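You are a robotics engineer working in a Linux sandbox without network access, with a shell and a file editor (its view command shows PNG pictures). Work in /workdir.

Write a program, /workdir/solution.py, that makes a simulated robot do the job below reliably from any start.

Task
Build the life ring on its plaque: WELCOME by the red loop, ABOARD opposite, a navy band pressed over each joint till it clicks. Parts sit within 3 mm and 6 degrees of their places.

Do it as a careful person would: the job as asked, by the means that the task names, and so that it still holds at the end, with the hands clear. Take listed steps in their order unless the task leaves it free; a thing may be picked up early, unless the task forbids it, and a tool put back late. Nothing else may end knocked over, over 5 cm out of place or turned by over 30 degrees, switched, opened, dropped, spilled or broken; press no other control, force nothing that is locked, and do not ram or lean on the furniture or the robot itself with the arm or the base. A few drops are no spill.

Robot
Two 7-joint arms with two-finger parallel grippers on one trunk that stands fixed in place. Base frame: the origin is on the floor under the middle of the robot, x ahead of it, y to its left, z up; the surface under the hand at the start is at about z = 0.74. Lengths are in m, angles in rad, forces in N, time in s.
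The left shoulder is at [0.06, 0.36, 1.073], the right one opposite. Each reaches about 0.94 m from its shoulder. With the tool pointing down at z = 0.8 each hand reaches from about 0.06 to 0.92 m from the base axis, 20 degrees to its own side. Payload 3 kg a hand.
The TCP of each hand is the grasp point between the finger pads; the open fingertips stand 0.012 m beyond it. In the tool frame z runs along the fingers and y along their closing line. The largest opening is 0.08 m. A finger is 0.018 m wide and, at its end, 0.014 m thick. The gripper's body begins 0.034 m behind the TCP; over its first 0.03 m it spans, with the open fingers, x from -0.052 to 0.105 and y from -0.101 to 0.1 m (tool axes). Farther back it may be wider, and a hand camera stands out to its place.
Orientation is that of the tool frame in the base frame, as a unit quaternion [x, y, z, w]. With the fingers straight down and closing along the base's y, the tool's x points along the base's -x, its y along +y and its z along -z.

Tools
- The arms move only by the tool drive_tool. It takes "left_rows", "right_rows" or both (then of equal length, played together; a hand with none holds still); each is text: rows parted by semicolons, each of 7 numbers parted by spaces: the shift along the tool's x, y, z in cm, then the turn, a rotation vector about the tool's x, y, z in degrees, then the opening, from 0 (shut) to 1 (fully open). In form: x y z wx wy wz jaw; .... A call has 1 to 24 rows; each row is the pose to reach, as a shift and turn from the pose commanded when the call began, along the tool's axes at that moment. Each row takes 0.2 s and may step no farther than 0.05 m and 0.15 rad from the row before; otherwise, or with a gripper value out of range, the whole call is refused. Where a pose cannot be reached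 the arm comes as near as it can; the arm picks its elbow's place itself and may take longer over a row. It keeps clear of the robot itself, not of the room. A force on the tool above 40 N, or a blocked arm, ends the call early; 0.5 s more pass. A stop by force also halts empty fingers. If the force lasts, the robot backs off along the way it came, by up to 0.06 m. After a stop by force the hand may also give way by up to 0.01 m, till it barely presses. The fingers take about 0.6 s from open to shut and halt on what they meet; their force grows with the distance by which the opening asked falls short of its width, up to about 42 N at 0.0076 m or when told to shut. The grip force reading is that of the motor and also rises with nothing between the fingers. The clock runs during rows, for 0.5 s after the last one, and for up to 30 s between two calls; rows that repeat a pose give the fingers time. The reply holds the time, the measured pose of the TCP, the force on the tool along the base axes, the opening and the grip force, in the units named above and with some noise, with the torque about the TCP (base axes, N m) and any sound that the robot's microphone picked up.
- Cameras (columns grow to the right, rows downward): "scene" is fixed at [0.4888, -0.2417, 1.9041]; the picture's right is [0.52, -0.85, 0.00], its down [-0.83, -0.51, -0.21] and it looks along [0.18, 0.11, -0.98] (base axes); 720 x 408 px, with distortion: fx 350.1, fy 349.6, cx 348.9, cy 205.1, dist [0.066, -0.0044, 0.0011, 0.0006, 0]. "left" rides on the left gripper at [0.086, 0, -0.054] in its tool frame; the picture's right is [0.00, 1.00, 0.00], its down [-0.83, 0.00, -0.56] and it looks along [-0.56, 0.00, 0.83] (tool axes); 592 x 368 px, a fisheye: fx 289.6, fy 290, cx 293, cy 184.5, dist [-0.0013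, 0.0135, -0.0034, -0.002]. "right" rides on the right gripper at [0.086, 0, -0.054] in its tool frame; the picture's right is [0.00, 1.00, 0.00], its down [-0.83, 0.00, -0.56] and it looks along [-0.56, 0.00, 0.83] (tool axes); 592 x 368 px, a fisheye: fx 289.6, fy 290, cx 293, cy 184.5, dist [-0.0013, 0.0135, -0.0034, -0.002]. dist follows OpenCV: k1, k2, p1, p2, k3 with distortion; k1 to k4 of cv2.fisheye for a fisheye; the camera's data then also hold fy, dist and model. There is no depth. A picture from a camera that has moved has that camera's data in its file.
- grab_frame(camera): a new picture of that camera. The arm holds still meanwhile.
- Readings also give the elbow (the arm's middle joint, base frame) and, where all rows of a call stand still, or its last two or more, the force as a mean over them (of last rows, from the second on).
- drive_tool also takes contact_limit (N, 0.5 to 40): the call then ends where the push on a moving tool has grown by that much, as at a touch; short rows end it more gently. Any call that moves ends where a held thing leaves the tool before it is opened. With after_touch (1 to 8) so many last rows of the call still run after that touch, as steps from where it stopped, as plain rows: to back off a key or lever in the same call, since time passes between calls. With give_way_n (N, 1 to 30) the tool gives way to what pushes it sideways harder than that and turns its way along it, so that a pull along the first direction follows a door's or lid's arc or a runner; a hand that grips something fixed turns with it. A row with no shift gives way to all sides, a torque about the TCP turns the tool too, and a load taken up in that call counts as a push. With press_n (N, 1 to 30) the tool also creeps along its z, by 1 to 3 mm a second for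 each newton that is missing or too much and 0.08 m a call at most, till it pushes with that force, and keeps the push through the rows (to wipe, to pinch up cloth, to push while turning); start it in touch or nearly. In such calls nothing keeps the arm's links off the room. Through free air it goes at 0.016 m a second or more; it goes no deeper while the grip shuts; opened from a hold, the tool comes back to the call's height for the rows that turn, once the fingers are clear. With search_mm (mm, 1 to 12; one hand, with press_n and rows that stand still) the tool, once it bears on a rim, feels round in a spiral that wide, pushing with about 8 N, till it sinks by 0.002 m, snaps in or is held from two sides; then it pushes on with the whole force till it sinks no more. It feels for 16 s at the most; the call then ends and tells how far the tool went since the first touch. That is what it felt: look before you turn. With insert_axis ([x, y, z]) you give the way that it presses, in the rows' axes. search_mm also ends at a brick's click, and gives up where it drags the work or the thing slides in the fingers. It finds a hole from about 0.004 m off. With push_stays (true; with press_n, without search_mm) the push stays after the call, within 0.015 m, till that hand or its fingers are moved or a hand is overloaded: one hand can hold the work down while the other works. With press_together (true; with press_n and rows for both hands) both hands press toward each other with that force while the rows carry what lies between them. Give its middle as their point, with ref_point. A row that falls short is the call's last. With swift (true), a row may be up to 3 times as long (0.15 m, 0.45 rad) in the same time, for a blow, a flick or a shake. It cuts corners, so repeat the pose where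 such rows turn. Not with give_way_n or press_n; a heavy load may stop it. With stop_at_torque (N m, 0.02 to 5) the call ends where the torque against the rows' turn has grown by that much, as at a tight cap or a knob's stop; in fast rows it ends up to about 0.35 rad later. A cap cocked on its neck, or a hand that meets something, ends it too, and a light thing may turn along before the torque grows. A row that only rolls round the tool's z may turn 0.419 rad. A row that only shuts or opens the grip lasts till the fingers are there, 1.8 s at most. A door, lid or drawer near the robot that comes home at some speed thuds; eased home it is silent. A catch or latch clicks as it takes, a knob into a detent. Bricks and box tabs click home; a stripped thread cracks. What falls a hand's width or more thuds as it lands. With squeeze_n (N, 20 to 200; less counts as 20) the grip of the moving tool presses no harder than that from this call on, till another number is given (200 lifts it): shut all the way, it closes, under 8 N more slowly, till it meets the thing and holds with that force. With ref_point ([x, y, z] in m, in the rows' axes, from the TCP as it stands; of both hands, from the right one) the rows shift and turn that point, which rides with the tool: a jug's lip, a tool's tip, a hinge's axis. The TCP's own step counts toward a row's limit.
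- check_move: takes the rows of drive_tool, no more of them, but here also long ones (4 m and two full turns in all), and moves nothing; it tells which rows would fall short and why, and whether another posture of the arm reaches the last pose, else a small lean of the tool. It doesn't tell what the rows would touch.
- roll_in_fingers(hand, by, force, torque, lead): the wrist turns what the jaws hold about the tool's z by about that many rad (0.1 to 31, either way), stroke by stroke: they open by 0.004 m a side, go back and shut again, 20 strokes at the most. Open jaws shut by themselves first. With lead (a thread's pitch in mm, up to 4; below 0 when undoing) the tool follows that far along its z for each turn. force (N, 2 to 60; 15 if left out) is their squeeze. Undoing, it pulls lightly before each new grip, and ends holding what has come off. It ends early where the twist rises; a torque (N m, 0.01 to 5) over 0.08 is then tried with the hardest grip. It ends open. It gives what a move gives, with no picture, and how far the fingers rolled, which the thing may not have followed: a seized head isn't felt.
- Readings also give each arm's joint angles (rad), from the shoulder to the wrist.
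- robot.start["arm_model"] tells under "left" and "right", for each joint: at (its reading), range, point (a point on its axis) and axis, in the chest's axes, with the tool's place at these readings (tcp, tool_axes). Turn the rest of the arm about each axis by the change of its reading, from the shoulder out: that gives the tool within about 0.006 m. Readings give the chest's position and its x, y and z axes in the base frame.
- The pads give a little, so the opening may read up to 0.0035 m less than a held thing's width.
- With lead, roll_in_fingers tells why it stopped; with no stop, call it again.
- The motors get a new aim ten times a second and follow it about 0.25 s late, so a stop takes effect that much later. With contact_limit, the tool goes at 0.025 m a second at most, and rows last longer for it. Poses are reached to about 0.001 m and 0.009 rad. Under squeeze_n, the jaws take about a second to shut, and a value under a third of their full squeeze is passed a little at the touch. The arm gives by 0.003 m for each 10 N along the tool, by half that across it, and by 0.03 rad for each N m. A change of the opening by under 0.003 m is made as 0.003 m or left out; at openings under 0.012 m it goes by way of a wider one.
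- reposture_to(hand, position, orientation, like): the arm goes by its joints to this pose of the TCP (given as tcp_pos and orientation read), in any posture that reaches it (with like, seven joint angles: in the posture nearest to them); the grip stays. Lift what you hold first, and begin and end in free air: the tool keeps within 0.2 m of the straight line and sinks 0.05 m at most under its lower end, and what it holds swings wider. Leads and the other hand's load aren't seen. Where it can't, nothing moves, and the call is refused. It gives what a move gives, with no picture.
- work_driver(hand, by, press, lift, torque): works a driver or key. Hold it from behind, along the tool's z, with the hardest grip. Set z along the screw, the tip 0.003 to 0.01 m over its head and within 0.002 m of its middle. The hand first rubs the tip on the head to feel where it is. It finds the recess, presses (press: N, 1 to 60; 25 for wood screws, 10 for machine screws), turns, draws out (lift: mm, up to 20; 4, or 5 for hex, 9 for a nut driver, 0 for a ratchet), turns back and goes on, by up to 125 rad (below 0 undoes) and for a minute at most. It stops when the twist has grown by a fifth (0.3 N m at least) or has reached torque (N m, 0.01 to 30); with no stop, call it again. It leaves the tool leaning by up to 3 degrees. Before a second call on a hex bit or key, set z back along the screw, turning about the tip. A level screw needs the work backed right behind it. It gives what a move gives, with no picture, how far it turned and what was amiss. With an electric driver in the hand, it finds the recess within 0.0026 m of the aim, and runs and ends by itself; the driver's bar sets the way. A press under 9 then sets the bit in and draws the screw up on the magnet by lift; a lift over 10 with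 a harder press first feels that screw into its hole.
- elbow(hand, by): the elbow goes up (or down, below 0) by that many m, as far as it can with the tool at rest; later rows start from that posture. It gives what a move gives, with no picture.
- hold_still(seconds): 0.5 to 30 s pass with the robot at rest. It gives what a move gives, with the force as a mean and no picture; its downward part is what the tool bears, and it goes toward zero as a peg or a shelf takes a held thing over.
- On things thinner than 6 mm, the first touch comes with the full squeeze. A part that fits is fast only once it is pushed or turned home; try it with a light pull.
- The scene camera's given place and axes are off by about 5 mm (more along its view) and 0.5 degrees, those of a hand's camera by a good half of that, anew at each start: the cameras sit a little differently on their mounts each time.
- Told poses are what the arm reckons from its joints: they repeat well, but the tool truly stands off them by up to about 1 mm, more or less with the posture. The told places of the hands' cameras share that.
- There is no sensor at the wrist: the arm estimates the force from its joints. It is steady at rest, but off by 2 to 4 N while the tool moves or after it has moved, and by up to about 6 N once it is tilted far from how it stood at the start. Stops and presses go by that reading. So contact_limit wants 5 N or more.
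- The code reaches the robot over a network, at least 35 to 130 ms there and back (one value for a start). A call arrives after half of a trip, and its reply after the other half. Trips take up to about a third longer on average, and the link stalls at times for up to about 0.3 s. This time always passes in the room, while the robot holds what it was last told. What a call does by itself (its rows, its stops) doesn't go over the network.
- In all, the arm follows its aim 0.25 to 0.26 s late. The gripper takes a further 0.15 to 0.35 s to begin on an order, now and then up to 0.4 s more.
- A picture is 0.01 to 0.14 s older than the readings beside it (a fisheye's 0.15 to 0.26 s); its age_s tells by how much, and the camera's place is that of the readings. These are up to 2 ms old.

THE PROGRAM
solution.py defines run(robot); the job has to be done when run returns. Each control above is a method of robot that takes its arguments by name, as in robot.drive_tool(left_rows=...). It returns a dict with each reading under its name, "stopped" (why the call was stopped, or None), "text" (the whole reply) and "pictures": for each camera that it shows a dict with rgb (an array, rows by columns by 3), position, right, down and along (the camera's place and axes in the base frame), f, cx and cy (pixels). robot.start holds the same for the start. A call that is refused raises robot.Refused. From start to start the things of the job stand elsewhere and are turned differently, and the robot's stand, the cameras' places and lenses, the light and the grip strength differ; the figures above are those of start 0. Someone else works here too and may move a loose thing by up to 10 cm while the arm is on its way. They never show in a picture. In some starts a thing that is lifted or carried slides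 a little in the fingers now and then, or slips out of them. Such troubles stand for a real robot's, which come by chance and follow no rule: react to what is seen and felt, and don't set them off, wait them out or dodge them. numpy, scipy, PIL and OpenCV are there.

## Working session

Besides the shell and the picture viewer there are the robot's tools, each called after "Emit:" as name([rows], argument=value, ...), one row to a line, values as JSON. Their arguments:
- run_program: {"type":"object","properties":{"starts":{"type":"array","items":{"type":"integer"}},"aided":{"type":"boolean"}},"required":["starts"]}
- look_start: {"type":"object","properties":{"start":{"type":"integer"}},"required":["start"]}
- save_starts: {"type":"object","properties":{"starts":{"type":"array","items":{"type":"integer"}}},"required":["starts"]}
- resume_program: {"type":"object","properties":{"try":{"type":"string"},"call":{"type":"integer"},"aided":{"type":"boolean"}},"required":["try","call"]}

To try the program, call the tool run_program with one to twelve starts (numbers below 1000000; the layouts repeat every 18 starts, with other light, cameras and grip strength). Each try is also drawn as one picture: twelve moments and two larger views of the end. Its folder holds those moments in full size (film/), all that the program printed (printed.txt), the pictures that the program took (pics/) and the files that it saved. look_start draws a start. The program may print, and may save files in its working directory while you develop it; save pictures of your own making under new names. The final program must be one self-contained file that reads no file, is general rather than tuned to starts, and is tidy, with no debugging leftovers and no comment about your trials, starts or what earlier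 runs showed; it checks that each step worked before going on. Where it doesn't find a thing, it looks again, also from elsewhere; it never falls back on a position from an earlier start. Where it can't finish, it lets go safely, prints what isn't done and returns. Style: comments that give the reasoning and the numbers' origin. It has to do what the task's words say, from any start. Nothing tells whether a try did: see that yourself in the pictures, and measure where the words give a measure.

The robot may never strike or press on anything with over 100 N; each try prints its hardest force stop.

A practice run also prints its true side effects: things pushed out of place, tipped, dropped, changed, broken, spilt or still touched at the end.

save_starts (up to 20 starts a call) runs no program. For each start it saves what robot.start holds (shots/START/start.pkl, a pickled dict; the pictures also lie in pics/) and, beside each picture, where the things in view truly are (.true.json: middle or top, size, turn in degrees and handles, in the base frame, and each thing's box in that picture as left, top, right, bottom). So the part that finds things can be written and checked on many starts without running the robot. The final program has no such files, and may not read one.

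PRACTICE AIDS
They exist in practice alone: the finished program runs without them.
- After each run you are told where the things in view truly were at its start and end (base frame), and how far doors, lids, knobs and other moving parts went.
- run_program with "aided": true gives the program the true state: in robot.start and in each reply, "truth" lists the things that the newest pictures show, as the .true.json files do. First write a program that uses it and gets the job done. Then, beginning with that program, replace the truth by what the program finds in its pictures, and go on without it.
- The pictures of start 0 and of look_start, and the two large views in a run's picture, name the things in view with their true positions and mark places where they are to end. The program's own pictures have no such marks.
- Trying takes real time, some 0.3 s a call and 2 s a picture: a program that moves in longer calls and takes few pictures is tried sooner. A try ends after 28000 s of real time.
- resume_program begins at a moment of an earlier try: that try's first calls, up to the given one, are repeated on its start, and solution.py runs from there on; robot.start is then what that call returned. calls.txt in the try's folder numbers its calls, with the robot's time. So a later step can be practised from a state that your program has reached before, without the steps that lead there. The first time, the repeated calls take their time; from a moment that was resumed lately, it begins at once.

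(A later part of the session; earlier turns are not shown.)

```bash
cd /workdir; cat dev/p1_*.py dev/p2_*.py dev/p3_*.py
```

```text
import collections
import contextlib
import functools
import itertools

import cv2
import numpy as np
from scipy.ndimage import gaussian_filter1d
from scipy.spatial import cKDTree
from scipy.spatial.transform import Rotation

MM = 0.001
DEG = np.pi / 180
inv = np.linalg.inv
norm = np.linalg.norm


# --------------------------------------------------------------------------------------
# Poses (4 x 4 matrices)
# --------------------------------------------------------------------------------------

def unit(v):
    return v / np.maximum(norm(v, axis=-1, keepdims=True), 1e-12)


def wrap(angle):
    return (angle + np.pi) % (2 * np.pi) - np.pi


def frame(position=(0, 0, 0), rotvec=(0, 0, 0)):
    pose = np.eye(4)
    pose[:3, :3] = cv2.Rodrigues(np.array(rotvec, float))[0]
    pose[:3, 3] = position
    return pose


def shift(x=0.0, y=0.0, z=0.0):
    return frame((x, y, z))


def turn(x=0.0, y=0.0, z=0.0):
    return frame(rotvec=(x, y, z))


def rotvec_of(pose):
    return Rotation.from_matrix(pose[:3, :3]).as_rotvec()


def apply(pose, points):
    return points @ pose[:3, :3].T + pose[:3, 3]


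def offset_of(pose):
    return np.r_[pose[:3, 3], rotvec_of(pose)]


def between(start, goal, count):
    """Evenly spaced poses from start to goal, both included."""
    steps = np.linspace(np.zeros(6), offset_of(inv(start) @ goal), count)
    return [start @ frame(step[:3], step[3:]) for step in steps]


def gap(a, b):
    """Distance and angle between two poses."""
    return norm(a[:3, 3] - b[:3, 3]), norm(rotvec_of(inv(a) @ b))


def swing(a, b):
    """The shortest turn that takes direction a to direction b, as a rotation vector."""
    axis = np.cross(a, b)
    return unit(axis) * np.arctan2(norm(axis), np.dot(a, b))


def yaw_of(pose):
    return np.arctan2(-pose[0, 1], pose[1, 1])


UP = np.array([0.0, 0.0, 1.0])
FINGERS_DOWN = turn(y=np.pi)


def tool_at(position, yaw=0.0, lean=(0, 0, 0)):
    """Fingers down, the camera looking toward yaw, then leaned by a rotation vector."""
    return frame(position, lean) @ turn(z=yaw) @ FINGERS_DOWN


# --------------------------------------------------------------------------------------
# Shapes. Their sizes are the kit's own, measured in calibrated close-up pictures.
# A part's frame: origin under its middle, x out from the ring's centre, y along the
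# ring, z up. The plaque's frame: origin in the middle of its face, x toward the loop.
# --------------------------------------------------------------------------------------

RING_RADIUS = 88 * MM               # the ring's centre line, on which the pegs stand
QUARTER_HEIGHT = 28 * MM
PEG_HEIGHT = 12 * MM
PEG_RADIUS = 4 * MM
PEG_SPREAD = (27, 21, 14, 21)       # degrees off each quarter's middle, from the loop on
PLAQUE_RADIUS = 128 * MM
PLAQUE_THICKNESS = 14 * MM
BOARD_DEPTH, BOARD_WIDTH, BOARD_THICKNESS = 0.24, 0.31, 9 * MM
LEAFLET_WIDTH, LEAFLET_HEIGHT, LEAFLET_LEAN = 0.42, 0.297, 25 * DEG      # an A3 sheet on a stand


class Shape:
    """edges: middle, run and both face normals of each mesh edge, to find the outline;
    hulls: convex pieces, to draw what it hides; cloud: surface points, to keep clear of;
    contrast: weights of red, green and blue that rise across its outline, if any do."""

    def __init__(self, edges, hulls, cloud, contrast=None, width=None):
        self.edges, self.hulls, self.cloud = edges, np.array(hulls), cloud
        self.contrast, self.width = contrast, width


def along_ring(degrees):
    return turn(z=degrees * DEG) @ shift(RING_RADIUS)


def arc(centre, radii, first, last, count):
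    angles = np.linspace(first, last, count) * DEG
    return centre + np.c_[np.cos(angles), np.sin(angles)] * radii


def arch(half_width, shoulder, height, count):
    """Two upright sides joined by half an ellipse."""
    side = np.linspace((half_width, 0), (half_width, shoulder), 4)[:-1]
    dome = arc((0, shoulder), (half_width, height - shoulder), 0, 180, count)
    return np.r_[side, dome, side[::-1] * (-1, 1)]


def revolve(profile, degrees):
    section = np.insert(profile, 1, 0, axis=1)
    return np.array([apply(turn(z=angle * DEG), section) for angle in degrees])


def corners(box):
    return np.array(list(itertools.product(*box)), float)


def solid_edges(sections):
    """Edges of the solid through these closed sections: lengthwise ones, crosswise ones."""
    following = np.roll(sections, -1, axis=1)
    middles = sections.mean(axis=1, keepdims=True)
    faces = np.cross(following[1:] - sections[:-1], sections[1:] - following[:-1])
    faces = unit(faces) * np.sign(np.sum(faces * (sections - middles)[:-1]))
    caps = []
    for end, inner in ((0, 1), (-1, -2)):
        normal = unit(np.cross(sections[end], following[end]).sum(axis=0))
        normal *= np.sign(normal @ (middles[end, 0] - middles[inner, 0]))
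        caps.append(np.broadcast_to(normal, sections[:1].shape))
    capped = np.concatenate([caps[0], faces, caps[1]])
    lengthwise = ((sections[1:] + sections[:-1]) / 2, sections[1:] - sections[:-1],
                  faces, np.roll(faces, 1, axis=1))
    crosswise = ((sections + following) / 2, following - sections, capped[:-1], capped[1:])
    return np.stack(lengthwise, axis=2), np.stack(crosswise, axis=2)


def painted_edges(line):
    """Edges of a flat print that lies to the left of this line."""
    points = np.insert(line, 2, 0, axis=1)
    runs = np.diff(points, axis=0)
    outward = 1e-3 * unit(np.cross(runs, UP))
    return np.stack([points[:-1] + runs / 2, runs, outward + UP, outward - UP], axis=1)


def joined(edge_lists):
    return np.concatenate([edges.reshape(-1, 4, 3) for edges in edge_lists])


def in_quarter(points):
    """Whether points lie within a quarter; the sizes are those of quarter_shape."""
    x, y, z = np.moveaxis(points + (RING_RADIUS, 0, 0), -1, 0)
    across, up = (np.hypot(x, y) - RING_RADIUS) / (22 * MM), (z - 11 * MM) / (17 * MM)
    return (abs(y) < x) & (z > 0) & (np.hypot(across, np.maximum(up, 0)) < 1)


def quarter_shape():
    profile = np.r_[arch(22, 11, 28, 17), np.linspace((-22, 0), (22, 0), 12)[1:-1]] * MM
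    sections = revolve(profile + (RING_RADIUS, 0), np.linspace(-44.27, 44.27, 37))
    sections -= (RING_RADIUS, 0, 0)
    hulls = [sections[[i, i + 3], :23].reshape(-1, 3) for i in range(0, 36, 3)]
    cloud = sections[::2, :23:2].reshape(-1, 3)
    return Shape(joined(solid_edges(sections)), hulls, cloud, width=44 * MM)


def band_shape():
    profile = np.r_[arch(26.1, 12, 31.6, 19), arch(23.5, 11.3, 28.9, 19)[::-1]] * MM
    sections = np.array([np.insert(profile, 1, y * MM, axis=1)
                         for y in np.linspace(-12.8, 12.8, 7)])
    hulls = [sections[::6][:, [i, i + 2, -1 - i, -3 - i]].reshape(-1, 3) for i in range(0, 24, 2)]
    cloud = sections[::2, :25:2].reshape(-1, 3)
    return Shape(joined(solid_edges(sections)), hulls, cloud, (0.65, 0.65, -0.4), 52 * MM)


def plaque_shape():
    line = np.linspace
    fluke = (-18.25, 37.3), (-1.76, 30.55), (-12.4, 22.3)
    half_anchor = [
        arc((31.7, 0), 8.54, 0, 150, 13), arc((31.7, 0), 4.92, 180, 0, 10),          # eye
        line((10, 3.3), (-29, 3.3), 20),                                             # shank
        line((10.94, 16.5), (10.94, 5), 7), line((16.45, 5), (16.45, 16.5), 7),      # stock
        arc((-7.9, 0), 31.68, 120, 180, 18), arc((-7.9, 0), 25.32, 169, 123, 12),    # arm
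        line(fluke[1], fluke[0], 12)[1:-1], line(fluke[2], fluke[1], 12)[1:-1]]
    edges = [painted_edges(stroke * MM) for stroke in half_anchor]
    edges += [painted_edges(stroke[::-1] * (MM, -MM)) for stroke in half_anchor]
    peg = np.array([np.insert(arc((0, 0), radius, 0, 330, 12), 2, z, axis=1)
                    for radius, z in ((4.08, 0), (4.08, 3.7), (4.08, 7.4), (4.08, 11), (3.2, 11.8))])
    pegs = [peg * MM + apply(turn(z=(90 * k + side * spread) * DEG), np.array([RING_RADIUS, 0, 0]))
            for k, spread in enumerate(PEG_SPREAD) for side in (-1, 1)]
    for sections in pegs:
        edges += solid_edges(sections)
    # Only the rope's inner side stands against the blue face; the loop's block hides some.
    rope = revolve(arc((122.3, 2.8), 3.3, 0, 330, 12) * MM, np.linspace(14, 346, 70))
    edges.append(solid_edges(rope)[0][:, 3:8])
    loop = np.mgrid[122:166:7, -16:17:8, 6:7].reshape(3, -1).T * MM
    face = np.mgrid[-128:129:8, -128:129:8, 0:1].reshape(3, -1).T * MM
    cloud = np.concatenate([face[norm(face, axis=1) <= PLAQUE_RADIUS], loop,
                            *(sections[::2, ::3].reshape(-1, 3) for sections in pegs)])
    block = corners(((116, 142), (-17, 17), (-14, 9))) * MM
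    return Shape(joined(edges), [block], cloud, (-0.2, 0.3, 0.8))


QUARTER, BAND, PLAQUE = quarter_shape(), band_shape(), plaque_shape()


def hand_boxes(opening):
    """The hand as boxes in the tool frame, after the robot's data and side views of it:
    both fingertips, both finger shanks, body, wrist, rear housing and camera."""
    half = opening / 2 / MM
    fingers = [((-width, width), sorted(side * (half + np.array(span))), height)
               for width, span, height in ((9, (0, 14), (-12, 12)), (11, (2, 27), (-40, -12)))
               for side in (-1, 1)]
    return MM * np.array(fingers + [((-22, 22), (-102, 102), (-75, -35)),
                                    ((-30, 30), (-100, 100), (-165, -75)),
                                    ((-53, -22), (-17, 17), (-88, -43)),
                                    ((22, 108), (-15, 15), (-100, -47))])


class Thing:
    def __init__(self, name, shape, pose):
        self.name, self.shape, self.pose = name, shape, pose

    @property
    def place(self):
        return self.pose[:3, 3]

    @property
    def cloud(self):
        return apply(self.pose, self.shape.cloud)

    @property
    def upturned(self):
        return self.pose[2, 2] < -0.5

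    def at(self, pose):
        return Thing(self.name, self.shape, pose)


# --------------------------------------------------------------------------------------
# Measuring: a shape's outline is fitted to the edges in the hand cameras' pictures
# --------------------------------------------------------------------------------------

class View:
    """One picture of a hand camera, with the hand's state when it was taken."""

    def __init__(self, arm, picture):
        self.arm, self.tool, self.opening = arm, arm.pose, arm.width
        if arm.camera is None:
            axes = Rotation.from_matrix(np.c_[picture["right"], picture["down"], picture["along"]])
            arm.camera = inv(self.tool) @ frame(picture["position"], axes.as_rotvec())
        self.focal = np.array([picture["f"], picture.get("fy", picture["f"])])
        self.centre = np.array([picture["cx"], picture["cy"]])
        self.lens = np.r_[np.asarray(picture["dist"])[3::-1], 1]
        # Table, walls and hand are all nearly grey, so they give the colour cast.
        image = np.asarray(picture["rgb"], np.float32)
        samples = image[::4, ::4].reshape(-1, 3)
        greyness = samples.min(axis=1) / (samples.max(axis=1) + 10) * (samples.max(axis=1) < 250)
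        grey = samples[greyness >= min(0.62, np.percentile(greyness, 90))].mean(axis=0) + 1
        gains = grey.mean() / grey
        self.image = np.minimum(image * gains, 255 * gains.min())      # glare stays white

    @property
    def pose(self):
        return self.tool @ self.arm.camera @ self.arm.mount

    def pixels(self, points):
        """Fisheye projection of points in the camera's frame."""
        radius = np.maximum(norm(points[..., :2], axis=-1), 1e-9)
        angle = np.minimum(np.arctan2(radius, points[..., 2]), 1.5)
        scale = angle * np.polyval(self.lens, angle ** 2) / radius
        return (points[..., :2] * scale[..., None] * self.focal + self.centre).astype(np.float32)

    def project(self, points):
        return self.pixels(apply(inv(self.pose), points))

    def silhouette(self, hulls, pose):
        mask = np.zeros(self.image.shape[:2], np.uint8)
        for hull in np.round(self.project(apply(pose, hulls)) * 16).astype(np.int32):
            cv2.fillConvexPoly(mask, cv2.convexHull(hull), 1, shift=4)
        return mask

    def hand(self):
        """Pixels that show the hand itself or the lens's rim."""
        boxes = hand_boxes(self.opening)
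        # The body is drawn in slices, because the fisheye bends its long edges.
        cuts = np.linspace(*boxes[4, 1], 9)
        pieces = [*boxes[:4]] + [((-0.03, 0.03), span, (-0.09, boxes[4, 2, 1]))
                                 for span in zip(cuts, cuts[1:])]
        mask = self.silhouette(np.array([corners(box) for box in pieces]), self.tool)
        if not self.arm.calibrated:
            mask = grown(mask, 12)      # a mount that is 4 mm off, seen from 0.1 m
        rows, columns = np.indices(mask.shape)
        mask[np.hypot(columns - self.centre[0], rows - self.centre[1]) > 1.09 * self.focal[0]] = 1
        mask[[0, -1]] = mask[:, [0, -1]] = 1
        return grown(mask, 3)

    def hidden(self, things):
        masks = [grown(self.silhouette(thing.shape.hulls, thing.pose), 3) for thing in things]
        return np.max([self.hand, *masks], axis=0)


def grown(mask, radius):
    return cv2.dilate(mask, cv2.getStructuringElement(cv2.MORPH_ELLIPSE, (2 * radius + 1,) * 2))


def sample(image, pixels, method=cv2.INTER_LINEAR):
    values = cv2.remap(image, pixels.reshape(len(pixels), -1, 2), None, method,
                       borderMode=cv2.BORDER_REPLICATE)
    return values.reshape(pixels.shape[:-1] + image.shape[2:])


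def marked(mask, pixels):
    return sample(mask, pixels, cv2.INTER_NEAREST) > 0


def behind(points, eye, quarter):
    """Which points a quarter hides from an eye; rays are followed for its width and more."""
    points, eye = apply(inv(quarter.pose), points), apply(inv(quarter.pose), eye)
    inside = in_quarter(points + unit(eye - points) * np.arange(0, 0.08, 3 * MM)[:, None, None])
    return inside.any(axis=0) & ~inside[0]


def match_outline(view, thing, hidden, reach, quarters=()):
    """Looks for an edge within reach (pixels) of each visible piece of the outline.

    Returns the pieces' middles in the thing's frame, the normals of the planes through
    the camera and the edges found, the pieces' weights and which of them found an edge."""
    shape, pixel = thing.shape, 1 / view.focal[0]
    to_camera = inv(view.pose) @ thing.pose
    middles = apply(to_camera, shape.edges[:, 0])
    runs, first, second = np.moveaxis(shape.edges[:, 1:] @ to_camera[:3, :3].T, 1, 0)
    facing = [np.sum(face * middles, axis=1) < 0 for face in (first, second)]
    crease = facing[0] & facing[1] & (np.sum(first * second, axis=1) < 0.3) & (not shape.contrast)
    rays = unit(middles)
    normals = np.cross(runs, rays)
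    # Pieces shorter than 4 pixels share their evidence with their neighbours.
    weights = np.minimum(norm(normals, axis=1) / norm(middles, axis=1) / pixel / 4, 1)
    normals = unit(normals) * np.sign(np.sum(normals * (first + second), axis=1))[:, None]
    outside = view.pixels(rays + 2.5 * pixel * normals)
    on_outline = (facing[0] != facing[1]) & ~marked(view.silhouette(shape.hulls, thing.pose), outside)
    keep = (on_outline | crease) & ~marked(hidden, outside)
    for quarter in quarters:
        keep[keep] = ~behind(apply(view.pose, middles[keep]), view.pose[:3, 3], quarter)
    rays, normals, weights = rays[keep], normals[keep], weights[keep]
    if not len(rays):
        return rays, normals, weights, weights > 0

    steps = np.arange(-reach - 2, reach + 2.1, 0.5)
    across = rays[:, None] + normals[:, None] * steps[:, None] * pixel
    along = np.cross(rays, normals)[:, None] * pixel
    profiles = np.mean([sample(view.image, view.pixels(across + k * along), cv2.INTER_CUBIC)
                        for k in (-1, 0, 1)], axis=0)
    slopes = 2 * gaussian_filter1d(profiles, 1.4, axis=1, order=1)
    if shape.contrast:
        strength = slopes @ shape.contrast
    else:
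        # A white part is shaded toward its foot, so a change of hue says more than one of
        # light; and it is mostly, but not always, the lighter side of its outline.
        light = slopes.mean(axis=2, keepdims=True)
        strength = norm(0.45 * light + 1.3 * (slopes - light), axis=2)
        strength *= np.where((slopes.min(axis=2) < 0) | crease[keep, None], 1, 0.6)
    before, here, after = strength[:, :-2], strength[:, 1:-1], strength[:, 2:]
    merit = np.sqrt(np.clip(here, 0, 25)) * (here > before) * (here >= after)
    best = np.argmax(merit * np.exp(-0.5 * (steps[1:-1] / reach) ** 2), axis=1)
    before, here, after = (part[np.arange(len(best)), best] for part in (before, here, after))
    offsets = steps[best + 1] + 0.25 * (before - after) / np.minimum(before - 2 * here + after, -1e-6)
    grain = np.clip(profiles.mean(axis=(1, 2)) / 25, 1.2, 3.5)      # levels a pixel; less in the dark
    found = (here > grain) & (abs(offsets) <= reach)
    planes = normals - rays * (offsets * found)[:, None] * pixel
    return shape.edges[keep, 0], planes, weights, found


def misses(view, pose, middles, planes):
    """How far each piece lies from its edge (pixels), and the slopes of that by a small
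    shift and turn of the thing (first six) and of the camera's mount (last six)."""
    to_camera = inv(view.pose) @ pose
    points, local = apply(to_camera, middles), planes @ to_camera[:3, :3]
    scale = view.focal[0] / norm(points, axis=1)
    slopes = np.c_[local, np.cross(middles, local), -planes, -np.cross(points, planes)]
    return np.sum(points * planes, axis=1) * scale, slopes * scale[:, None]


# How far a guess is trusted: three shifts (m) and three turns (rad).
LOOSE = (0.01, 0.01, 0.006, 0.15, 0.15, 0.2)
FLAT = (0.01, 0.01, 0.003, 0.002, 0.002, 0.1)
ON_GROUND = (0.01, 0.01, 0.0005, 0.002, 0.002, 0.1)
HELD = (0.003, 0.005, 0.005, 0.1, 0.004, 0.05)      # the pads leave a part no room to roll
SEATED = (0.003, 0.003, 0.003, 0.03, 0.03, 0.03)
MOUNT = (0.003,) * 3 + (0.006,) * 3      # the cameras' stated error on their mounts
PIXEL_DOUBT = 1.0       # well over the grain, since errors along an outline go together

# Shares of an outline that lie on edges. True fits give 0.7 to 1; from afar, false ones up to 0.7.
FAINT, FOUND, SURE = 0.4, 0.6, 0.8


def fit(thing, views, others=(), doubt=LOOSE, reaches=(12, 8, 5, 3, 2), calibrate=False):
    """Returns the thing where its outline fits best, and the share of that outline which
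    lies on an edge. With calibrate, the camera's mount is corrected along with it."""
    # Where other things show, an outline is hidden or too faint; but a band stands out
    # against a quarter wherever it is in front.
    quarters = [other for other in others if thing.shape is BAND and other.shape is QUARTER
                and norm(other.place - thing.place) < 0.14]
    masks = [view.hidden([other for other in others if other not in quarters]) for view in views]
    arm, pose = views[0].arm, thing.pose
    size = 12 if calibrate else 6
    stiffness = (PIXEL_DOUBT / np.r_[doubt, MOUNT][:size]) ** 2
    for reach in reaches:
        matches = [match_outline(view, thing.at(pose), mask, reach, quarters)
                   for view, mask in zip(views, masks)]
        for scale in np.geomspace(reach / 2, max(reach / 5, 0.5), 4):
            prior = np.r_[offset_of(inv(thing.pose) @ pose), offset_of(arm.mount)][:size]
            matrix, vector = np.diag(stiffness), stiffness * prior
            for view, (middles, planes, weights, found) in zip(views, matches):
                miss, slopes = misses(view, pose, middles, planes)
                weighted = slopes[:, :size].T * (weights * found / (1 + (miss / scale) ** 2))
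                matrix, vector = matrix + weighted @ slopes[:, :size], vector + weighted @ miss
            step = -np.linalg.solve(matrix, vector)
            pose = pose @ frame(step[:3], step[3:6])
            if calibrate:
                arm.mount = arm.mount @ frame(step[6:9], step[9:])
    agreeing = visible = 0
    for view, (middles, planes, weights, found) in zip(views, matches):
        agreeing += np.sum(weights * found * (abs(misses(view, pose, middles, planes)[0]) < 1.2))
        visible += np.sum(weights)
    # A scrap of outline proves nothing: under 60 pixels of it count as unmatched.
    return thing.at(pose), agreeing / max(visible, 15)


def best_of(fits):
    return max(fits, key=lambda result: result[1])


def refit(guesses, views, others, doubts):
    """Fits a thing whose pose was known: first near the first guess, with the first doubt.
    While edges stay unmatched it searches wider, and takes only what fits clearly better."""
    searches = (6, 4, 3, 2), (14, 10, 7, 4, 3, 2), (32, 24, 18, 12, 8, 5, 3, 2)
    best = None, -1
    for doubt, reaches, guess in itertools.product(doubts, searches, guesses):
        found = fit(guess, views, others, doubt, reaches)
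        best = found if found[1] > best[1] + 0.03 else best
        if best[1] > 0.9:
            break
    return best
```

```bash
cd /workdir; cat dev/p4_*.py dev/p5_*.py
```

```text
# --------------------------------------------------------------------------------------
# Finding: the pictures are laid out as seen from above and searched by colour and form
# --------------------------------------------------------------------------------------

CELL = 2.5 * MM
GRID = np.moveaxis(np.mgrid[0.3:1.15:CELL, -0.75:0.75:CELL], 0, 2)      # more than the arms reach
UPTURNED = "upturned quarter"


def ramp(value, low, high):
    return np.clip((value - low) / (high - low), 0, 1)


# Colours are told by ratios, which hold in light and shade; 15 levels damp the grain.

def navy(image):
    r, g, b = np.moveaxis(image, -1, 0)
    return ramp((b - g) / (b + 15), 0.06, 0.18) * (g - r < 0.25 * (b - r) + 5)


def blue(image):
    r, _, b = np.moveaxis(image, -1, 0)
    return ramp((b - r) / (b + 15), 0, 1)


def red(image):
    r, g, _ = np.moveaxis(image, -1, 0)
    return ramp((r - g) / (r + 15), 0.28, 0.45)


def wood(image):
    _, g, b = np.moveaxis(image, -1, 0)
    return ramp((g - b) / (g + 15), 0.05, 0.13)


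def lightness(image):
    return np.log(image.min(axis=-1) + 15)


def disc(width):
    return cv2.getStructuringElement(cv2.MORPH_ELLIPSE, (int(width / CELL) | 1,) * 2)


def light_bars(image):
    """What is lighter than its surroundings and under 0.08 m wide, lettering filled in."""
    light = cv2.morphologyEx(lightness(image), cv2.MORPH_CLOSE, disc(0.012))
    return ramp(cv2.morphologyEx(light, cv2.MORPH_TOPHAT, disc(0.08)), 0.02, 0.3) ** 0.5


def blue_strokes(image):
    return ramp(cv2.morphologyEx(blue(image), cv2.MORPH_TOPHAT, disc(0.018)), 0.04, 0.15)


def step(values, axis, width):
    """By how much the values rise along an axis, between strips of that width."""
    cells = round(width / CELL)
    kernel = np.r_[-np.ones(cells), 0, np.ones(cells)][None] / cells
    return cv2.filter2D(values, -1, kernel if axis else kernel.T)


def paper_edge(image):
    return np.clip(step(lightness(image), 0, 0.005) / 0.1, -1, 1) * (1 - grown(wood(image), 4))


def print_on_paper(image):
    return ramp(cv2.morphologyEx(lightness(image), cv2.MORPH_BLACKHAT, disc(0.02)), 0.1, 0.3)


def wall_foot(image):
    """The table's grey is bluish, the wall's warm."""
    r, _, b = np.moveaxis(cv2.blur(image, (1, 9)), -1, 0)
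    warmth = step((r - b) / (r + b + 15), 1, 0.01)
    return np.clip(warmth / 0.12, -1, 1) * (abs(warmth) < 0.2)


def seen(views, points, measure):
    """The mean of a measure of the colours at these points; near pictures count most."""
    total, weights = 0, 1e-3
    for view in views:
        pixels = view.project(points)
        nearness = ramp(norm(points - view.pose[:3, 3], axis=-1), 0.75, 0.3)
        weight = nearness ** 2 * ~marked(view.hand, pixels)
        total = total + weight * measure(sample(cv2.blur(view.image, (3, 3)), pixels))
        weights = weights + weight
    return np.float32(total / weights)


def chart(views, height, measure):
    return seen(views, np.insert(GRID, 2, height, axis=2), measure)


def patch(x, y):
    return np.mgrid[x[0]:x[1]:1.7 * MM, y[0]:y[1]:1.7 * MM, 0:1].reshape(3, -1).T


def likely_poses(zones, degrees, height, count, apart=0.04):
    """Slides and turns a pattern over the charts and returns its best poses.
    A zone is (chart, points in the pattern's frame, weight of the chart's mean there)."""
    half = int(max(norm(points, axis=1).max() for _, points, _ in zones) / CELL) + 2
    scores = np.zeros((len(degrees), *GRID.shape[:2]), np.float32)
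    for score, angle in zip(scores, degrees):
        for values, points, weight in zones:
            kernel = np.zeros((2 * half + 1,) * 2, np.float32)
            cells = np.round(apply(turn(z=angle * DEG), points)[:, :2] / CELL).astype(int) + half
            np.add.at(kernel, tuple(cells.T), weight / len(points))
            score += cv2.filter2D(values, -1, kernel, borderType=cv2.BORDER_CONSTANT)
    best, poses = scores.max(axis=0), []
    for _ in range(count):
        row, column = np.unravel_index(best.argmax(), best.shape)
        angle = degrees[scores[:, row, column].argmax()]
        poses.append(frame((*GRID[row, column], height), (0, 0, angle * DEG)))
        best[norm(GRID - GRID[row, column], axis=2) < apart] = -np.inf
    return poses


def nearest_views(views, place, count=4):
    """The pictures that show this place from nearest by."""
    def distance(view):
        hidden = marked(view.hand, view.project(place[None]))[0]
        return norm(view.pose[:3, 3] - place) + 0.2 * hidden
    return sorted(views, key=distance)[:count]


def find_wall(views, table):
    """The foot of the wall at the table's left end; its y axis points into the wall."""
    values = chart(views, table, wall_foot) * (GRID[..., 1] > 0)
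    zone = values, patch((-0.35, 0.35), (-0.002, 0.003)), 1
    # The colour changes at the table's edge, which stands 17 mm off the wall; 10 are counted on.
    return likely_poses([zone], range(-4, 5, 2), table, 1)[0] @ shift(y=0.01)


def find_table_edges(views, table):
    """x of the front edge, with the wooden floor beyond it; y of the right, by the blue cloth."""
    grey = chart(views, table, lambda image: (1 - wood(image)) * (blue(image) < 0.4))
    front = np.argmax(np.median(grey, axis=1) > 0.5)
    right = np.argmax(np.percentile(grey, 70, axis=0) > 0.5)
    return GRID[front, right]


def find_leaflet(views, table):
    """The middle of the leaflet's lower edge; it leans back along its x axis."""
    half = LEAFLET_WIDTH / 2
    edges = chart(views, table, paper_edge)
    line = patch((-0.003, 0.004), (-half - 0.05, half + 0.05))
    within = abs(line[:, 1]) < half
    zones = [(edges, line[within], 1), (np.maximum(edges, 0), line[~within], -0.3),
             (chart(views, table, print_on_paper), patch((0.03, 0.12), (-half, half)), 1)]
    return likely_poses(zones, range(-20, 21), table, 1)[0]


def find_boards(views, table):
    values = chart(views, table + BOARD_THICKNESS, wood)
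    area = patch((-BOARD_DEPTH / 2, BOARD_DEPTH / 2), (-BOARD_WIDTH / 2, BOARD_WIDTH / 2))
    return likely_poses([(values, area, 1)], range(-90, 90, 3), table, 2, BOARD_WIDTH)


def find_plaque(views, table, filled=()):
    """Looks for the anchor with the red loop over it; returns the plaque and its score."""
    face = table + PLAQUE_THICKNESS
    anchor = PLAQUE.edges[norm(PLAQUE.edges[:, 0], axis=1) < 0.05, 0]
    zones = [(chart(views, face, blue_strokes), anchor, 2),
             (chart(views, face + 0.008, red), patch((0.118, 0.14), (-0.014, 0.014)), 1)]
    fits = []
    for pose in likely_poses(zones, range(0, 360, 5), face, 3):
        seated = [Thing(slot.name, slot.shape, pose @ along_ring(slot.degrees)) for slot in filled]
        fits += [fit(Thing("plaque", PLAQUE, pose), [view], seated, FLAT)
                 for view in nearest_views(views, pose[:3, 3], 2)]
    return best_of(fits)


def find_quarters(views, ground, area, others):
    """Returns (quarter, score) for each light, curved bar in that area of the chart."""
    values = chart(views, ground + 0.022, light_bars) * area
    points = patch((-0.08, 0.05), (-0.11, 0.11))
    radius = norm(points + (RING_RADIUS, 0, 0), axis=1)
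    beyond = np.maximum(abs(radius - RING_RADIUS) - QUARTER.width / 2,
                        (abs(np.arcsin(points[:, 1] / radius)) - np.pi / 4) * radius)
    zones = [(values, points[beyond < 0], 1), (values, points[abs(beyond - 0.013) < 0.007], -1)]
    found = []
    for pose in likely_poses(zones, range(0, 360, 8), ground, 8, 0.06):
        # Its shaded foot shows poorly, so the fit starts with and without a board under it.
        near, fits = nearest_views(views, pose[:3, 3]), []
        for side, height in itertools.product((np.eye(4), shift(z=QUARTER_HEIGHT) @ turn(x=np.pi)),
                                              (BOARD_THICKNESS, 0)):
            guess = Thing("quarter", QUARTER, shift(z=height) @ pose @ side)
            level, _ = fit(guess, near, others, ON_GROUND, (12, 10, 7, 5))
            fits += [fit(level, near, others, LOOSE, reaches) for reaches in ((4, 3, 2), (10, 7, 5, 3, 2))]
            if best_of(fits)[1] > SURE:
                break
        found.append(best_of(fits))
    return found


def find_bands(views, ground, area, others):
    """Returns (band, score) for each navy patch: standing, on its side or on its back."""
    values, around = chart(views, ground + 0.022, navy), patch((-0.05, 0.05), (-0.05, 0.05))
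    zones = [(values * area, around[norm(around, axis=1) < 0.022], 1),
             (values, around[norm(around, axis=1) > 0.04], -1.5)]      # not a cloth's edge
    points = BAND.cloud[np.r_[0:13:2, 14:25:2, 39:52:2]] * (0.93, 0.75, 0.95)
    centring = shift(*-points.mean(axis=0))
    rests = [turn(z=yaw * DEG) @ turn(x=tip * DEG) @ centring
             for tip, span in ((0, 180), (90, 360), (180, 180)) for yaw in range(0, span, 12)]
    bodies = np.array([apply(rest, points) for rest in rests])
    # Each patch's surroundings are carved into cells that are navy from all sides.
    cells = np.moveaxis(np.mgrid[-26:27, -26:27, -10:30], 0, 3)
    middles = np.mgrid[-8:9, -8:9, 4:20:2].reshape(3, -1).T
    covered = middles[:, None, None] + np.round(bodies / CELL).astype(int) - cells[0, 0, 0]
    found = []
    for spot in likely_poses(zones, [0], ground, 9, 0.03):
        near = nearest_views(views, spot[:3, 3])
        solid = seen(near, spot[:3, 3] + cells * CELL, navy)
        scores = solid[tuple(np.moveaxis(covered, -1, 0))].mean(axis=2)
        if scores.max() < 0.5:
            continue
        # Of the poses that lie within those cells, the true one also covers them.
        poses = [spot @ shift(*middles[best] * CELL) @ rest
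                 for best, rest in zip(scores.argmax(axis=0), rests)]
        gains = [(navy(view.image) - 0.4) * (1 - view.hand) for view in near]
        poses.sort(key=lambda pose: -sum(gain[view.silhouette(BAND.hulls, pose) > 0].sum()
                                         for view, gain in zip(near, gains)))
        found.append(best_of(fit(Thing("band", BAND, pose), near, others, LOOSE, (7, 5, 4, 3, 2))
                             for pose in poses[:4]))
    return found


def read_quarter(quarter, views):
    """Names a quarter by the print on its top: WELCOME is navy, ABOARD red."""
    if quarter.upturned:
        return UPTURNED
    profile = arc((RING_RADIUS, 11 * MM), (22 * MM, 17 * MM), 60, 120, 20)
    top = apply(quarter.pose, revolve(profile, np.linspace(-30, 30, 90)) - (RING_RADIUS, 0, 0))

    def ink(image, channel):
        paper = cv2.morphologyEx(image[..., channel], cv2.MORPH_CLOSE, np.ones((13, 1), np.uint8))
        return np.maximum(0.98 - (image[..., channel] + 1) / (paper + 1), 0)

    near = nearest_views(views, quarter.place, 2)
    in_red, in_green = (seen(near, top, functools.partial(ink, channel=k)).mean() for k in (0, 1))
    if in_green < 0.004:      # letters take away 1 % of the light even when blurred by distance
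        return "plain quarter"
    return "ABOARD quarter" if in_green > 1.6 * in_red else "WELCOME quarter"


# --------------------------------------------------------------------------------------
# Arms
# --------------------------------------------------------------------------------------

FULL_OPENING = 0.08
EASY_REACH = 0.76       # from the shoulder, fingers down on the table; 0.79 m at full stretch


class Setback(Exception):
    """A step did not work; the job looks again and goes on from what it finds."""


class Kinematics:
    """The arm's model from robot.start, worked for many postures at once."""

    def __init__(self, model, chest):
        self.rest = np.array(model["at"])
        self.points = apply(chest, np.array(model["point"]))
        self.axes = unit(np.array(model["axis"]) @ chest[:3, :3].T)
        axes = Rotation.from_matrix(np.array(model["tool_axes"]).T)
        self.tool = chest @ frame(model["tcp"], axes.as_rotvec())
        self.shoulder = self.points[0]
        self.outward = np.sign(self.shoulder[1])
        # Near a joint's end the arm swings its elbow far out, so plans stay 0.2 rad inside
        # (0.3 at the last joint, which takes up the corrections).
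        # By its links' offsets the elbow is straight at 0.47 rad; it stays bent too.
        self.limits = np.array(model["range"]) + (0.2, -0.2)
        self.limits[6] += (0.1, -0.1)
        self.limits[3, 0] = 0.47 + 0.25
        # Balls of 6 cm radius cover the links: (joint that moves it last, its middle).
        points, axes = self.points, self.axes
        forearm = axes[4] * np.sign(axes[4] @ (points[4] - points[3]))
        inner_side = axes[5] * np.sign(axes[5, 1]) * -self.outward
        self.balls = [(2, points[3] - 0.06 * axes[3]), (2, points[3] + 0.06 * axes[3]),
                      (3, points[4] - 0.28 * forearm), (4, points[4] - 0.2 * forearm),
                      (4, points[4]), (4, points[4] + 0.075 * inner_side),
                      *((6, apply(self.tool, np.array([0, 0, z]))) for z in (-0.16, -0.225))]

    def links(self, joints):
        """How each link is displaced from the model's posture: (7, postures, 4, 4)."""
        moved, links = np.eye(4), []
        for point, axis, change in zip(self.points, self.axes, (joints - self.rest).T):
            own = np.tile(np.eye(4), (len(joints), 1, 1))
            own[:, :3, :3] = Rotation.from_rotvec(change[:, None] * axis).as_matrix()
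            own[:, :3, 3] = point - own[:, :3, :3] @ point
            moved = moved @ own
            links.append(moved)
        return np.array(links)

    def bodies(self, joints):
        """The tool's pose and the balls' middles for each posture."""
        links = self.links(np.atleast_2d(joints))
        balls = [links[joint, :, :3] @ np.append(point, 1) for joint, point in self.balls]
        return links[6] @ self.tool, np.stack(balls, axis=1)

    def solve(self, tools, swivel):
        """Elbow-up postures for these tool poses, with joint 3 held at swivel (below 0 the
        elbow leans inward), and which of them are in reach."""
        tools = np.array(tools)
        wrists = tools[:, :3, 3] - 0.2 * tools[:, :3, 2] - self.shoulder
        heading = np.arctan2(wrists[:, 1], wrists[:, 0])
        yaw = np.arctan2(-tools[:, 0, 1], tools[:, 1, 1])
        joints = np.tile([0, 0.6, swivel, 1.8, 0, 0.8, 0], (len(tools), 1))
        joints[:, 0] = -self.outward * heading - swivel
        joints[:, 6] = self.outward * (yaw - heading)
        free = [0, 1, 3, 4, 5, 6]
        for _ in range(16):
            links = self.links(joints)
            now = links[6] @ self.tool
            twist = Rotation.from_matrix(tools[:, :3, :3] @ now[:, :3, :3].transpose(0, 2, 1))
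            error = np.c_[tools[:, :3, 3] - now[:, :3, 3], 0.3 * twist.as_rotvec()]
            if abs(error).max() < 1e-5:
                break
            axes = np.einsum("jnab,jb->nja", links[free][..., :3, :3], self.axes[free])
            points = np.einsum("jnab,jb->nja", links[free][..., :3, :],
                               np.insert(self.points[free], 3, 1, axis=1))
            slopes = np.concatenate([np.cross(axes, now[:, None, :3, 3] - points), 0.3 * axes], 2)
            step = np.linalg.solve(slopes @ slopes.transpose(0, 2, 1) + 1e-5 * np.eye(6),
                                   slopes @ error[..., None])[..., 0]
            joints[:, free] += step / np.maximum(abs(step).max(axis=1, keepdims=True) / 0.4, 1)
        middle = self.limits[6].mean()
        joints[:, 6] = middle + wrap(joints[:, 6] - middle)
        inside = np.all((joints > self.limits[:, 0]) & (joints < self.limits[:, 1]), axis=1)
        return joints, inside & (norm(error, axis=1) < 3e-4)


class Arm:
    def __init__(self, robot, side, readings):
        self.robot, self.side, self.readings = robot, side, readings
        axes = Rotation.from_matrix(np.array(readings["chest axes"]).T)
        chest = frame(readings["chest position"], axes.as_rotvec())
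        self.model = Kinematics(readings["arm_model"][side], chest)
        self.camera = None          # its told place in the tool frame
        self.mount = np.eye(4)      # and how it truly stands off that
        self.calibrated = False
        self.jaw = self.width       # the opening that rows ask for
        self.load = None            # the part held, with its pose in the tool frame
        self.clicked = False

    @property
    def pose(self):
        axes = Rotation.from_quat(self.readings[self.side + "_orientation"])
        return frame(self.readings[self.side + "_tcp_pos"], axes.as_rotvec())

    @property
    def joints(self):
        return np.array(self.readings[self.side + "_joint angles"])

    @property
    def width(self):
        return self.readings[self.side + "_width"]

    @property
    def holding(self):
        return self.jaw == 0 and self.width > 0.018      # nothing is held by less than 25 mm

    @property
    def force(self):
        return np.array(self.readings[self.side + "_contact_force"])

    def call(self, control, **arguments):
        """Runs a control and tells whether it ran to its end."""
        try:
            reply = getattr(self.robot, control)(**arguments)
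        except self.robot.Refused as refusal:
            raise Setback(f"{control} was refused: {refusal}") from None
        self.readings.update(reply)
        if self.side + "_mean force" in reply:
            self.readings[self.side + "_contact_force"] = reply[self.side + "_mean force"]
        self.clicked |= any(sound in str(reply.get("heard")) for sound in ("snap", "click"))
        if "left the tool" in str(reply["stopped"]):
            self.wait(1)      # the fingers are still shutting
            if not self.holding:
                raise Setback(f"something slipped from the {self.side} hand")
        return not reply["stopped"]

    def drive(self, poses, **options):
        """Rows count from the pose last commanded, but are worked out from the measured one:
        so each call also takes out what the last one missed, and a push is kept up."""
        start = inv(self.pose)
        rows = [np.r_[offset_of(start @ pose) * np.repeat([100, 1 / DEG], 3),
                      min(self.jaw / FULL_OPENING, 1)] for pose in poses]
        text = "; ".join(" ".join(f"{number:.4f}" for number in row) for row in rows)
        return self.call("drive_tool", **{self.side + "_rows": text}, **options)

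    def slide(self, goal, speed=0.08, **options):
        """A short straight move. Two rows at rest end it, since pictures are 0.26 s old."""
        distance, angle = gap(self.pose, goal)
        count = min(int(max(distance / (0.2 * speed), angle / 0.08)) + 1, 22)
        return self.drive(between(self.pose, goal, count + 1)[1:] + [goal, goal], **options)

    def rise(self, height, **options):
        return self.slide(shift(z=height) @ self.pose, **options)

    def push(self, force, **options):
        """Pushes straight down for 2 s, then eases off: the arm gives 0.5 mm a newton."""
        self.drive([self.pose] * 10, press_n=force, insert_axis=(-self.pose[2, :3]).tolist(), **options)
        self.rise(max(self.force[2], 0) * 0.5 * MM)

    def set_jaw(self, opening):
        if opening != self.jaw:
            self.jaw = opening
            if not self.drive([self.pose] * 3):      # a stop may have halted the fingers
                self.drive([self.pose] * 3)

    def swing_to(self, tool, joints):
        quaternion = Rotation.from_matrix(tool[:3, :3]).as_quat()
        return self.call("reposture_to", hand=self.side, position=tool[:3, 3].tolist(),
                         orientation=quaternion.tolist(), like=joints.tolist())

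    def wait(self, seconds=0.5):
        self.call("hold_still", seconds=seconds)

    def look(self):
        return View(self, self.robot.grab_frame(camera=self.side)["pictures"][self.side])
```

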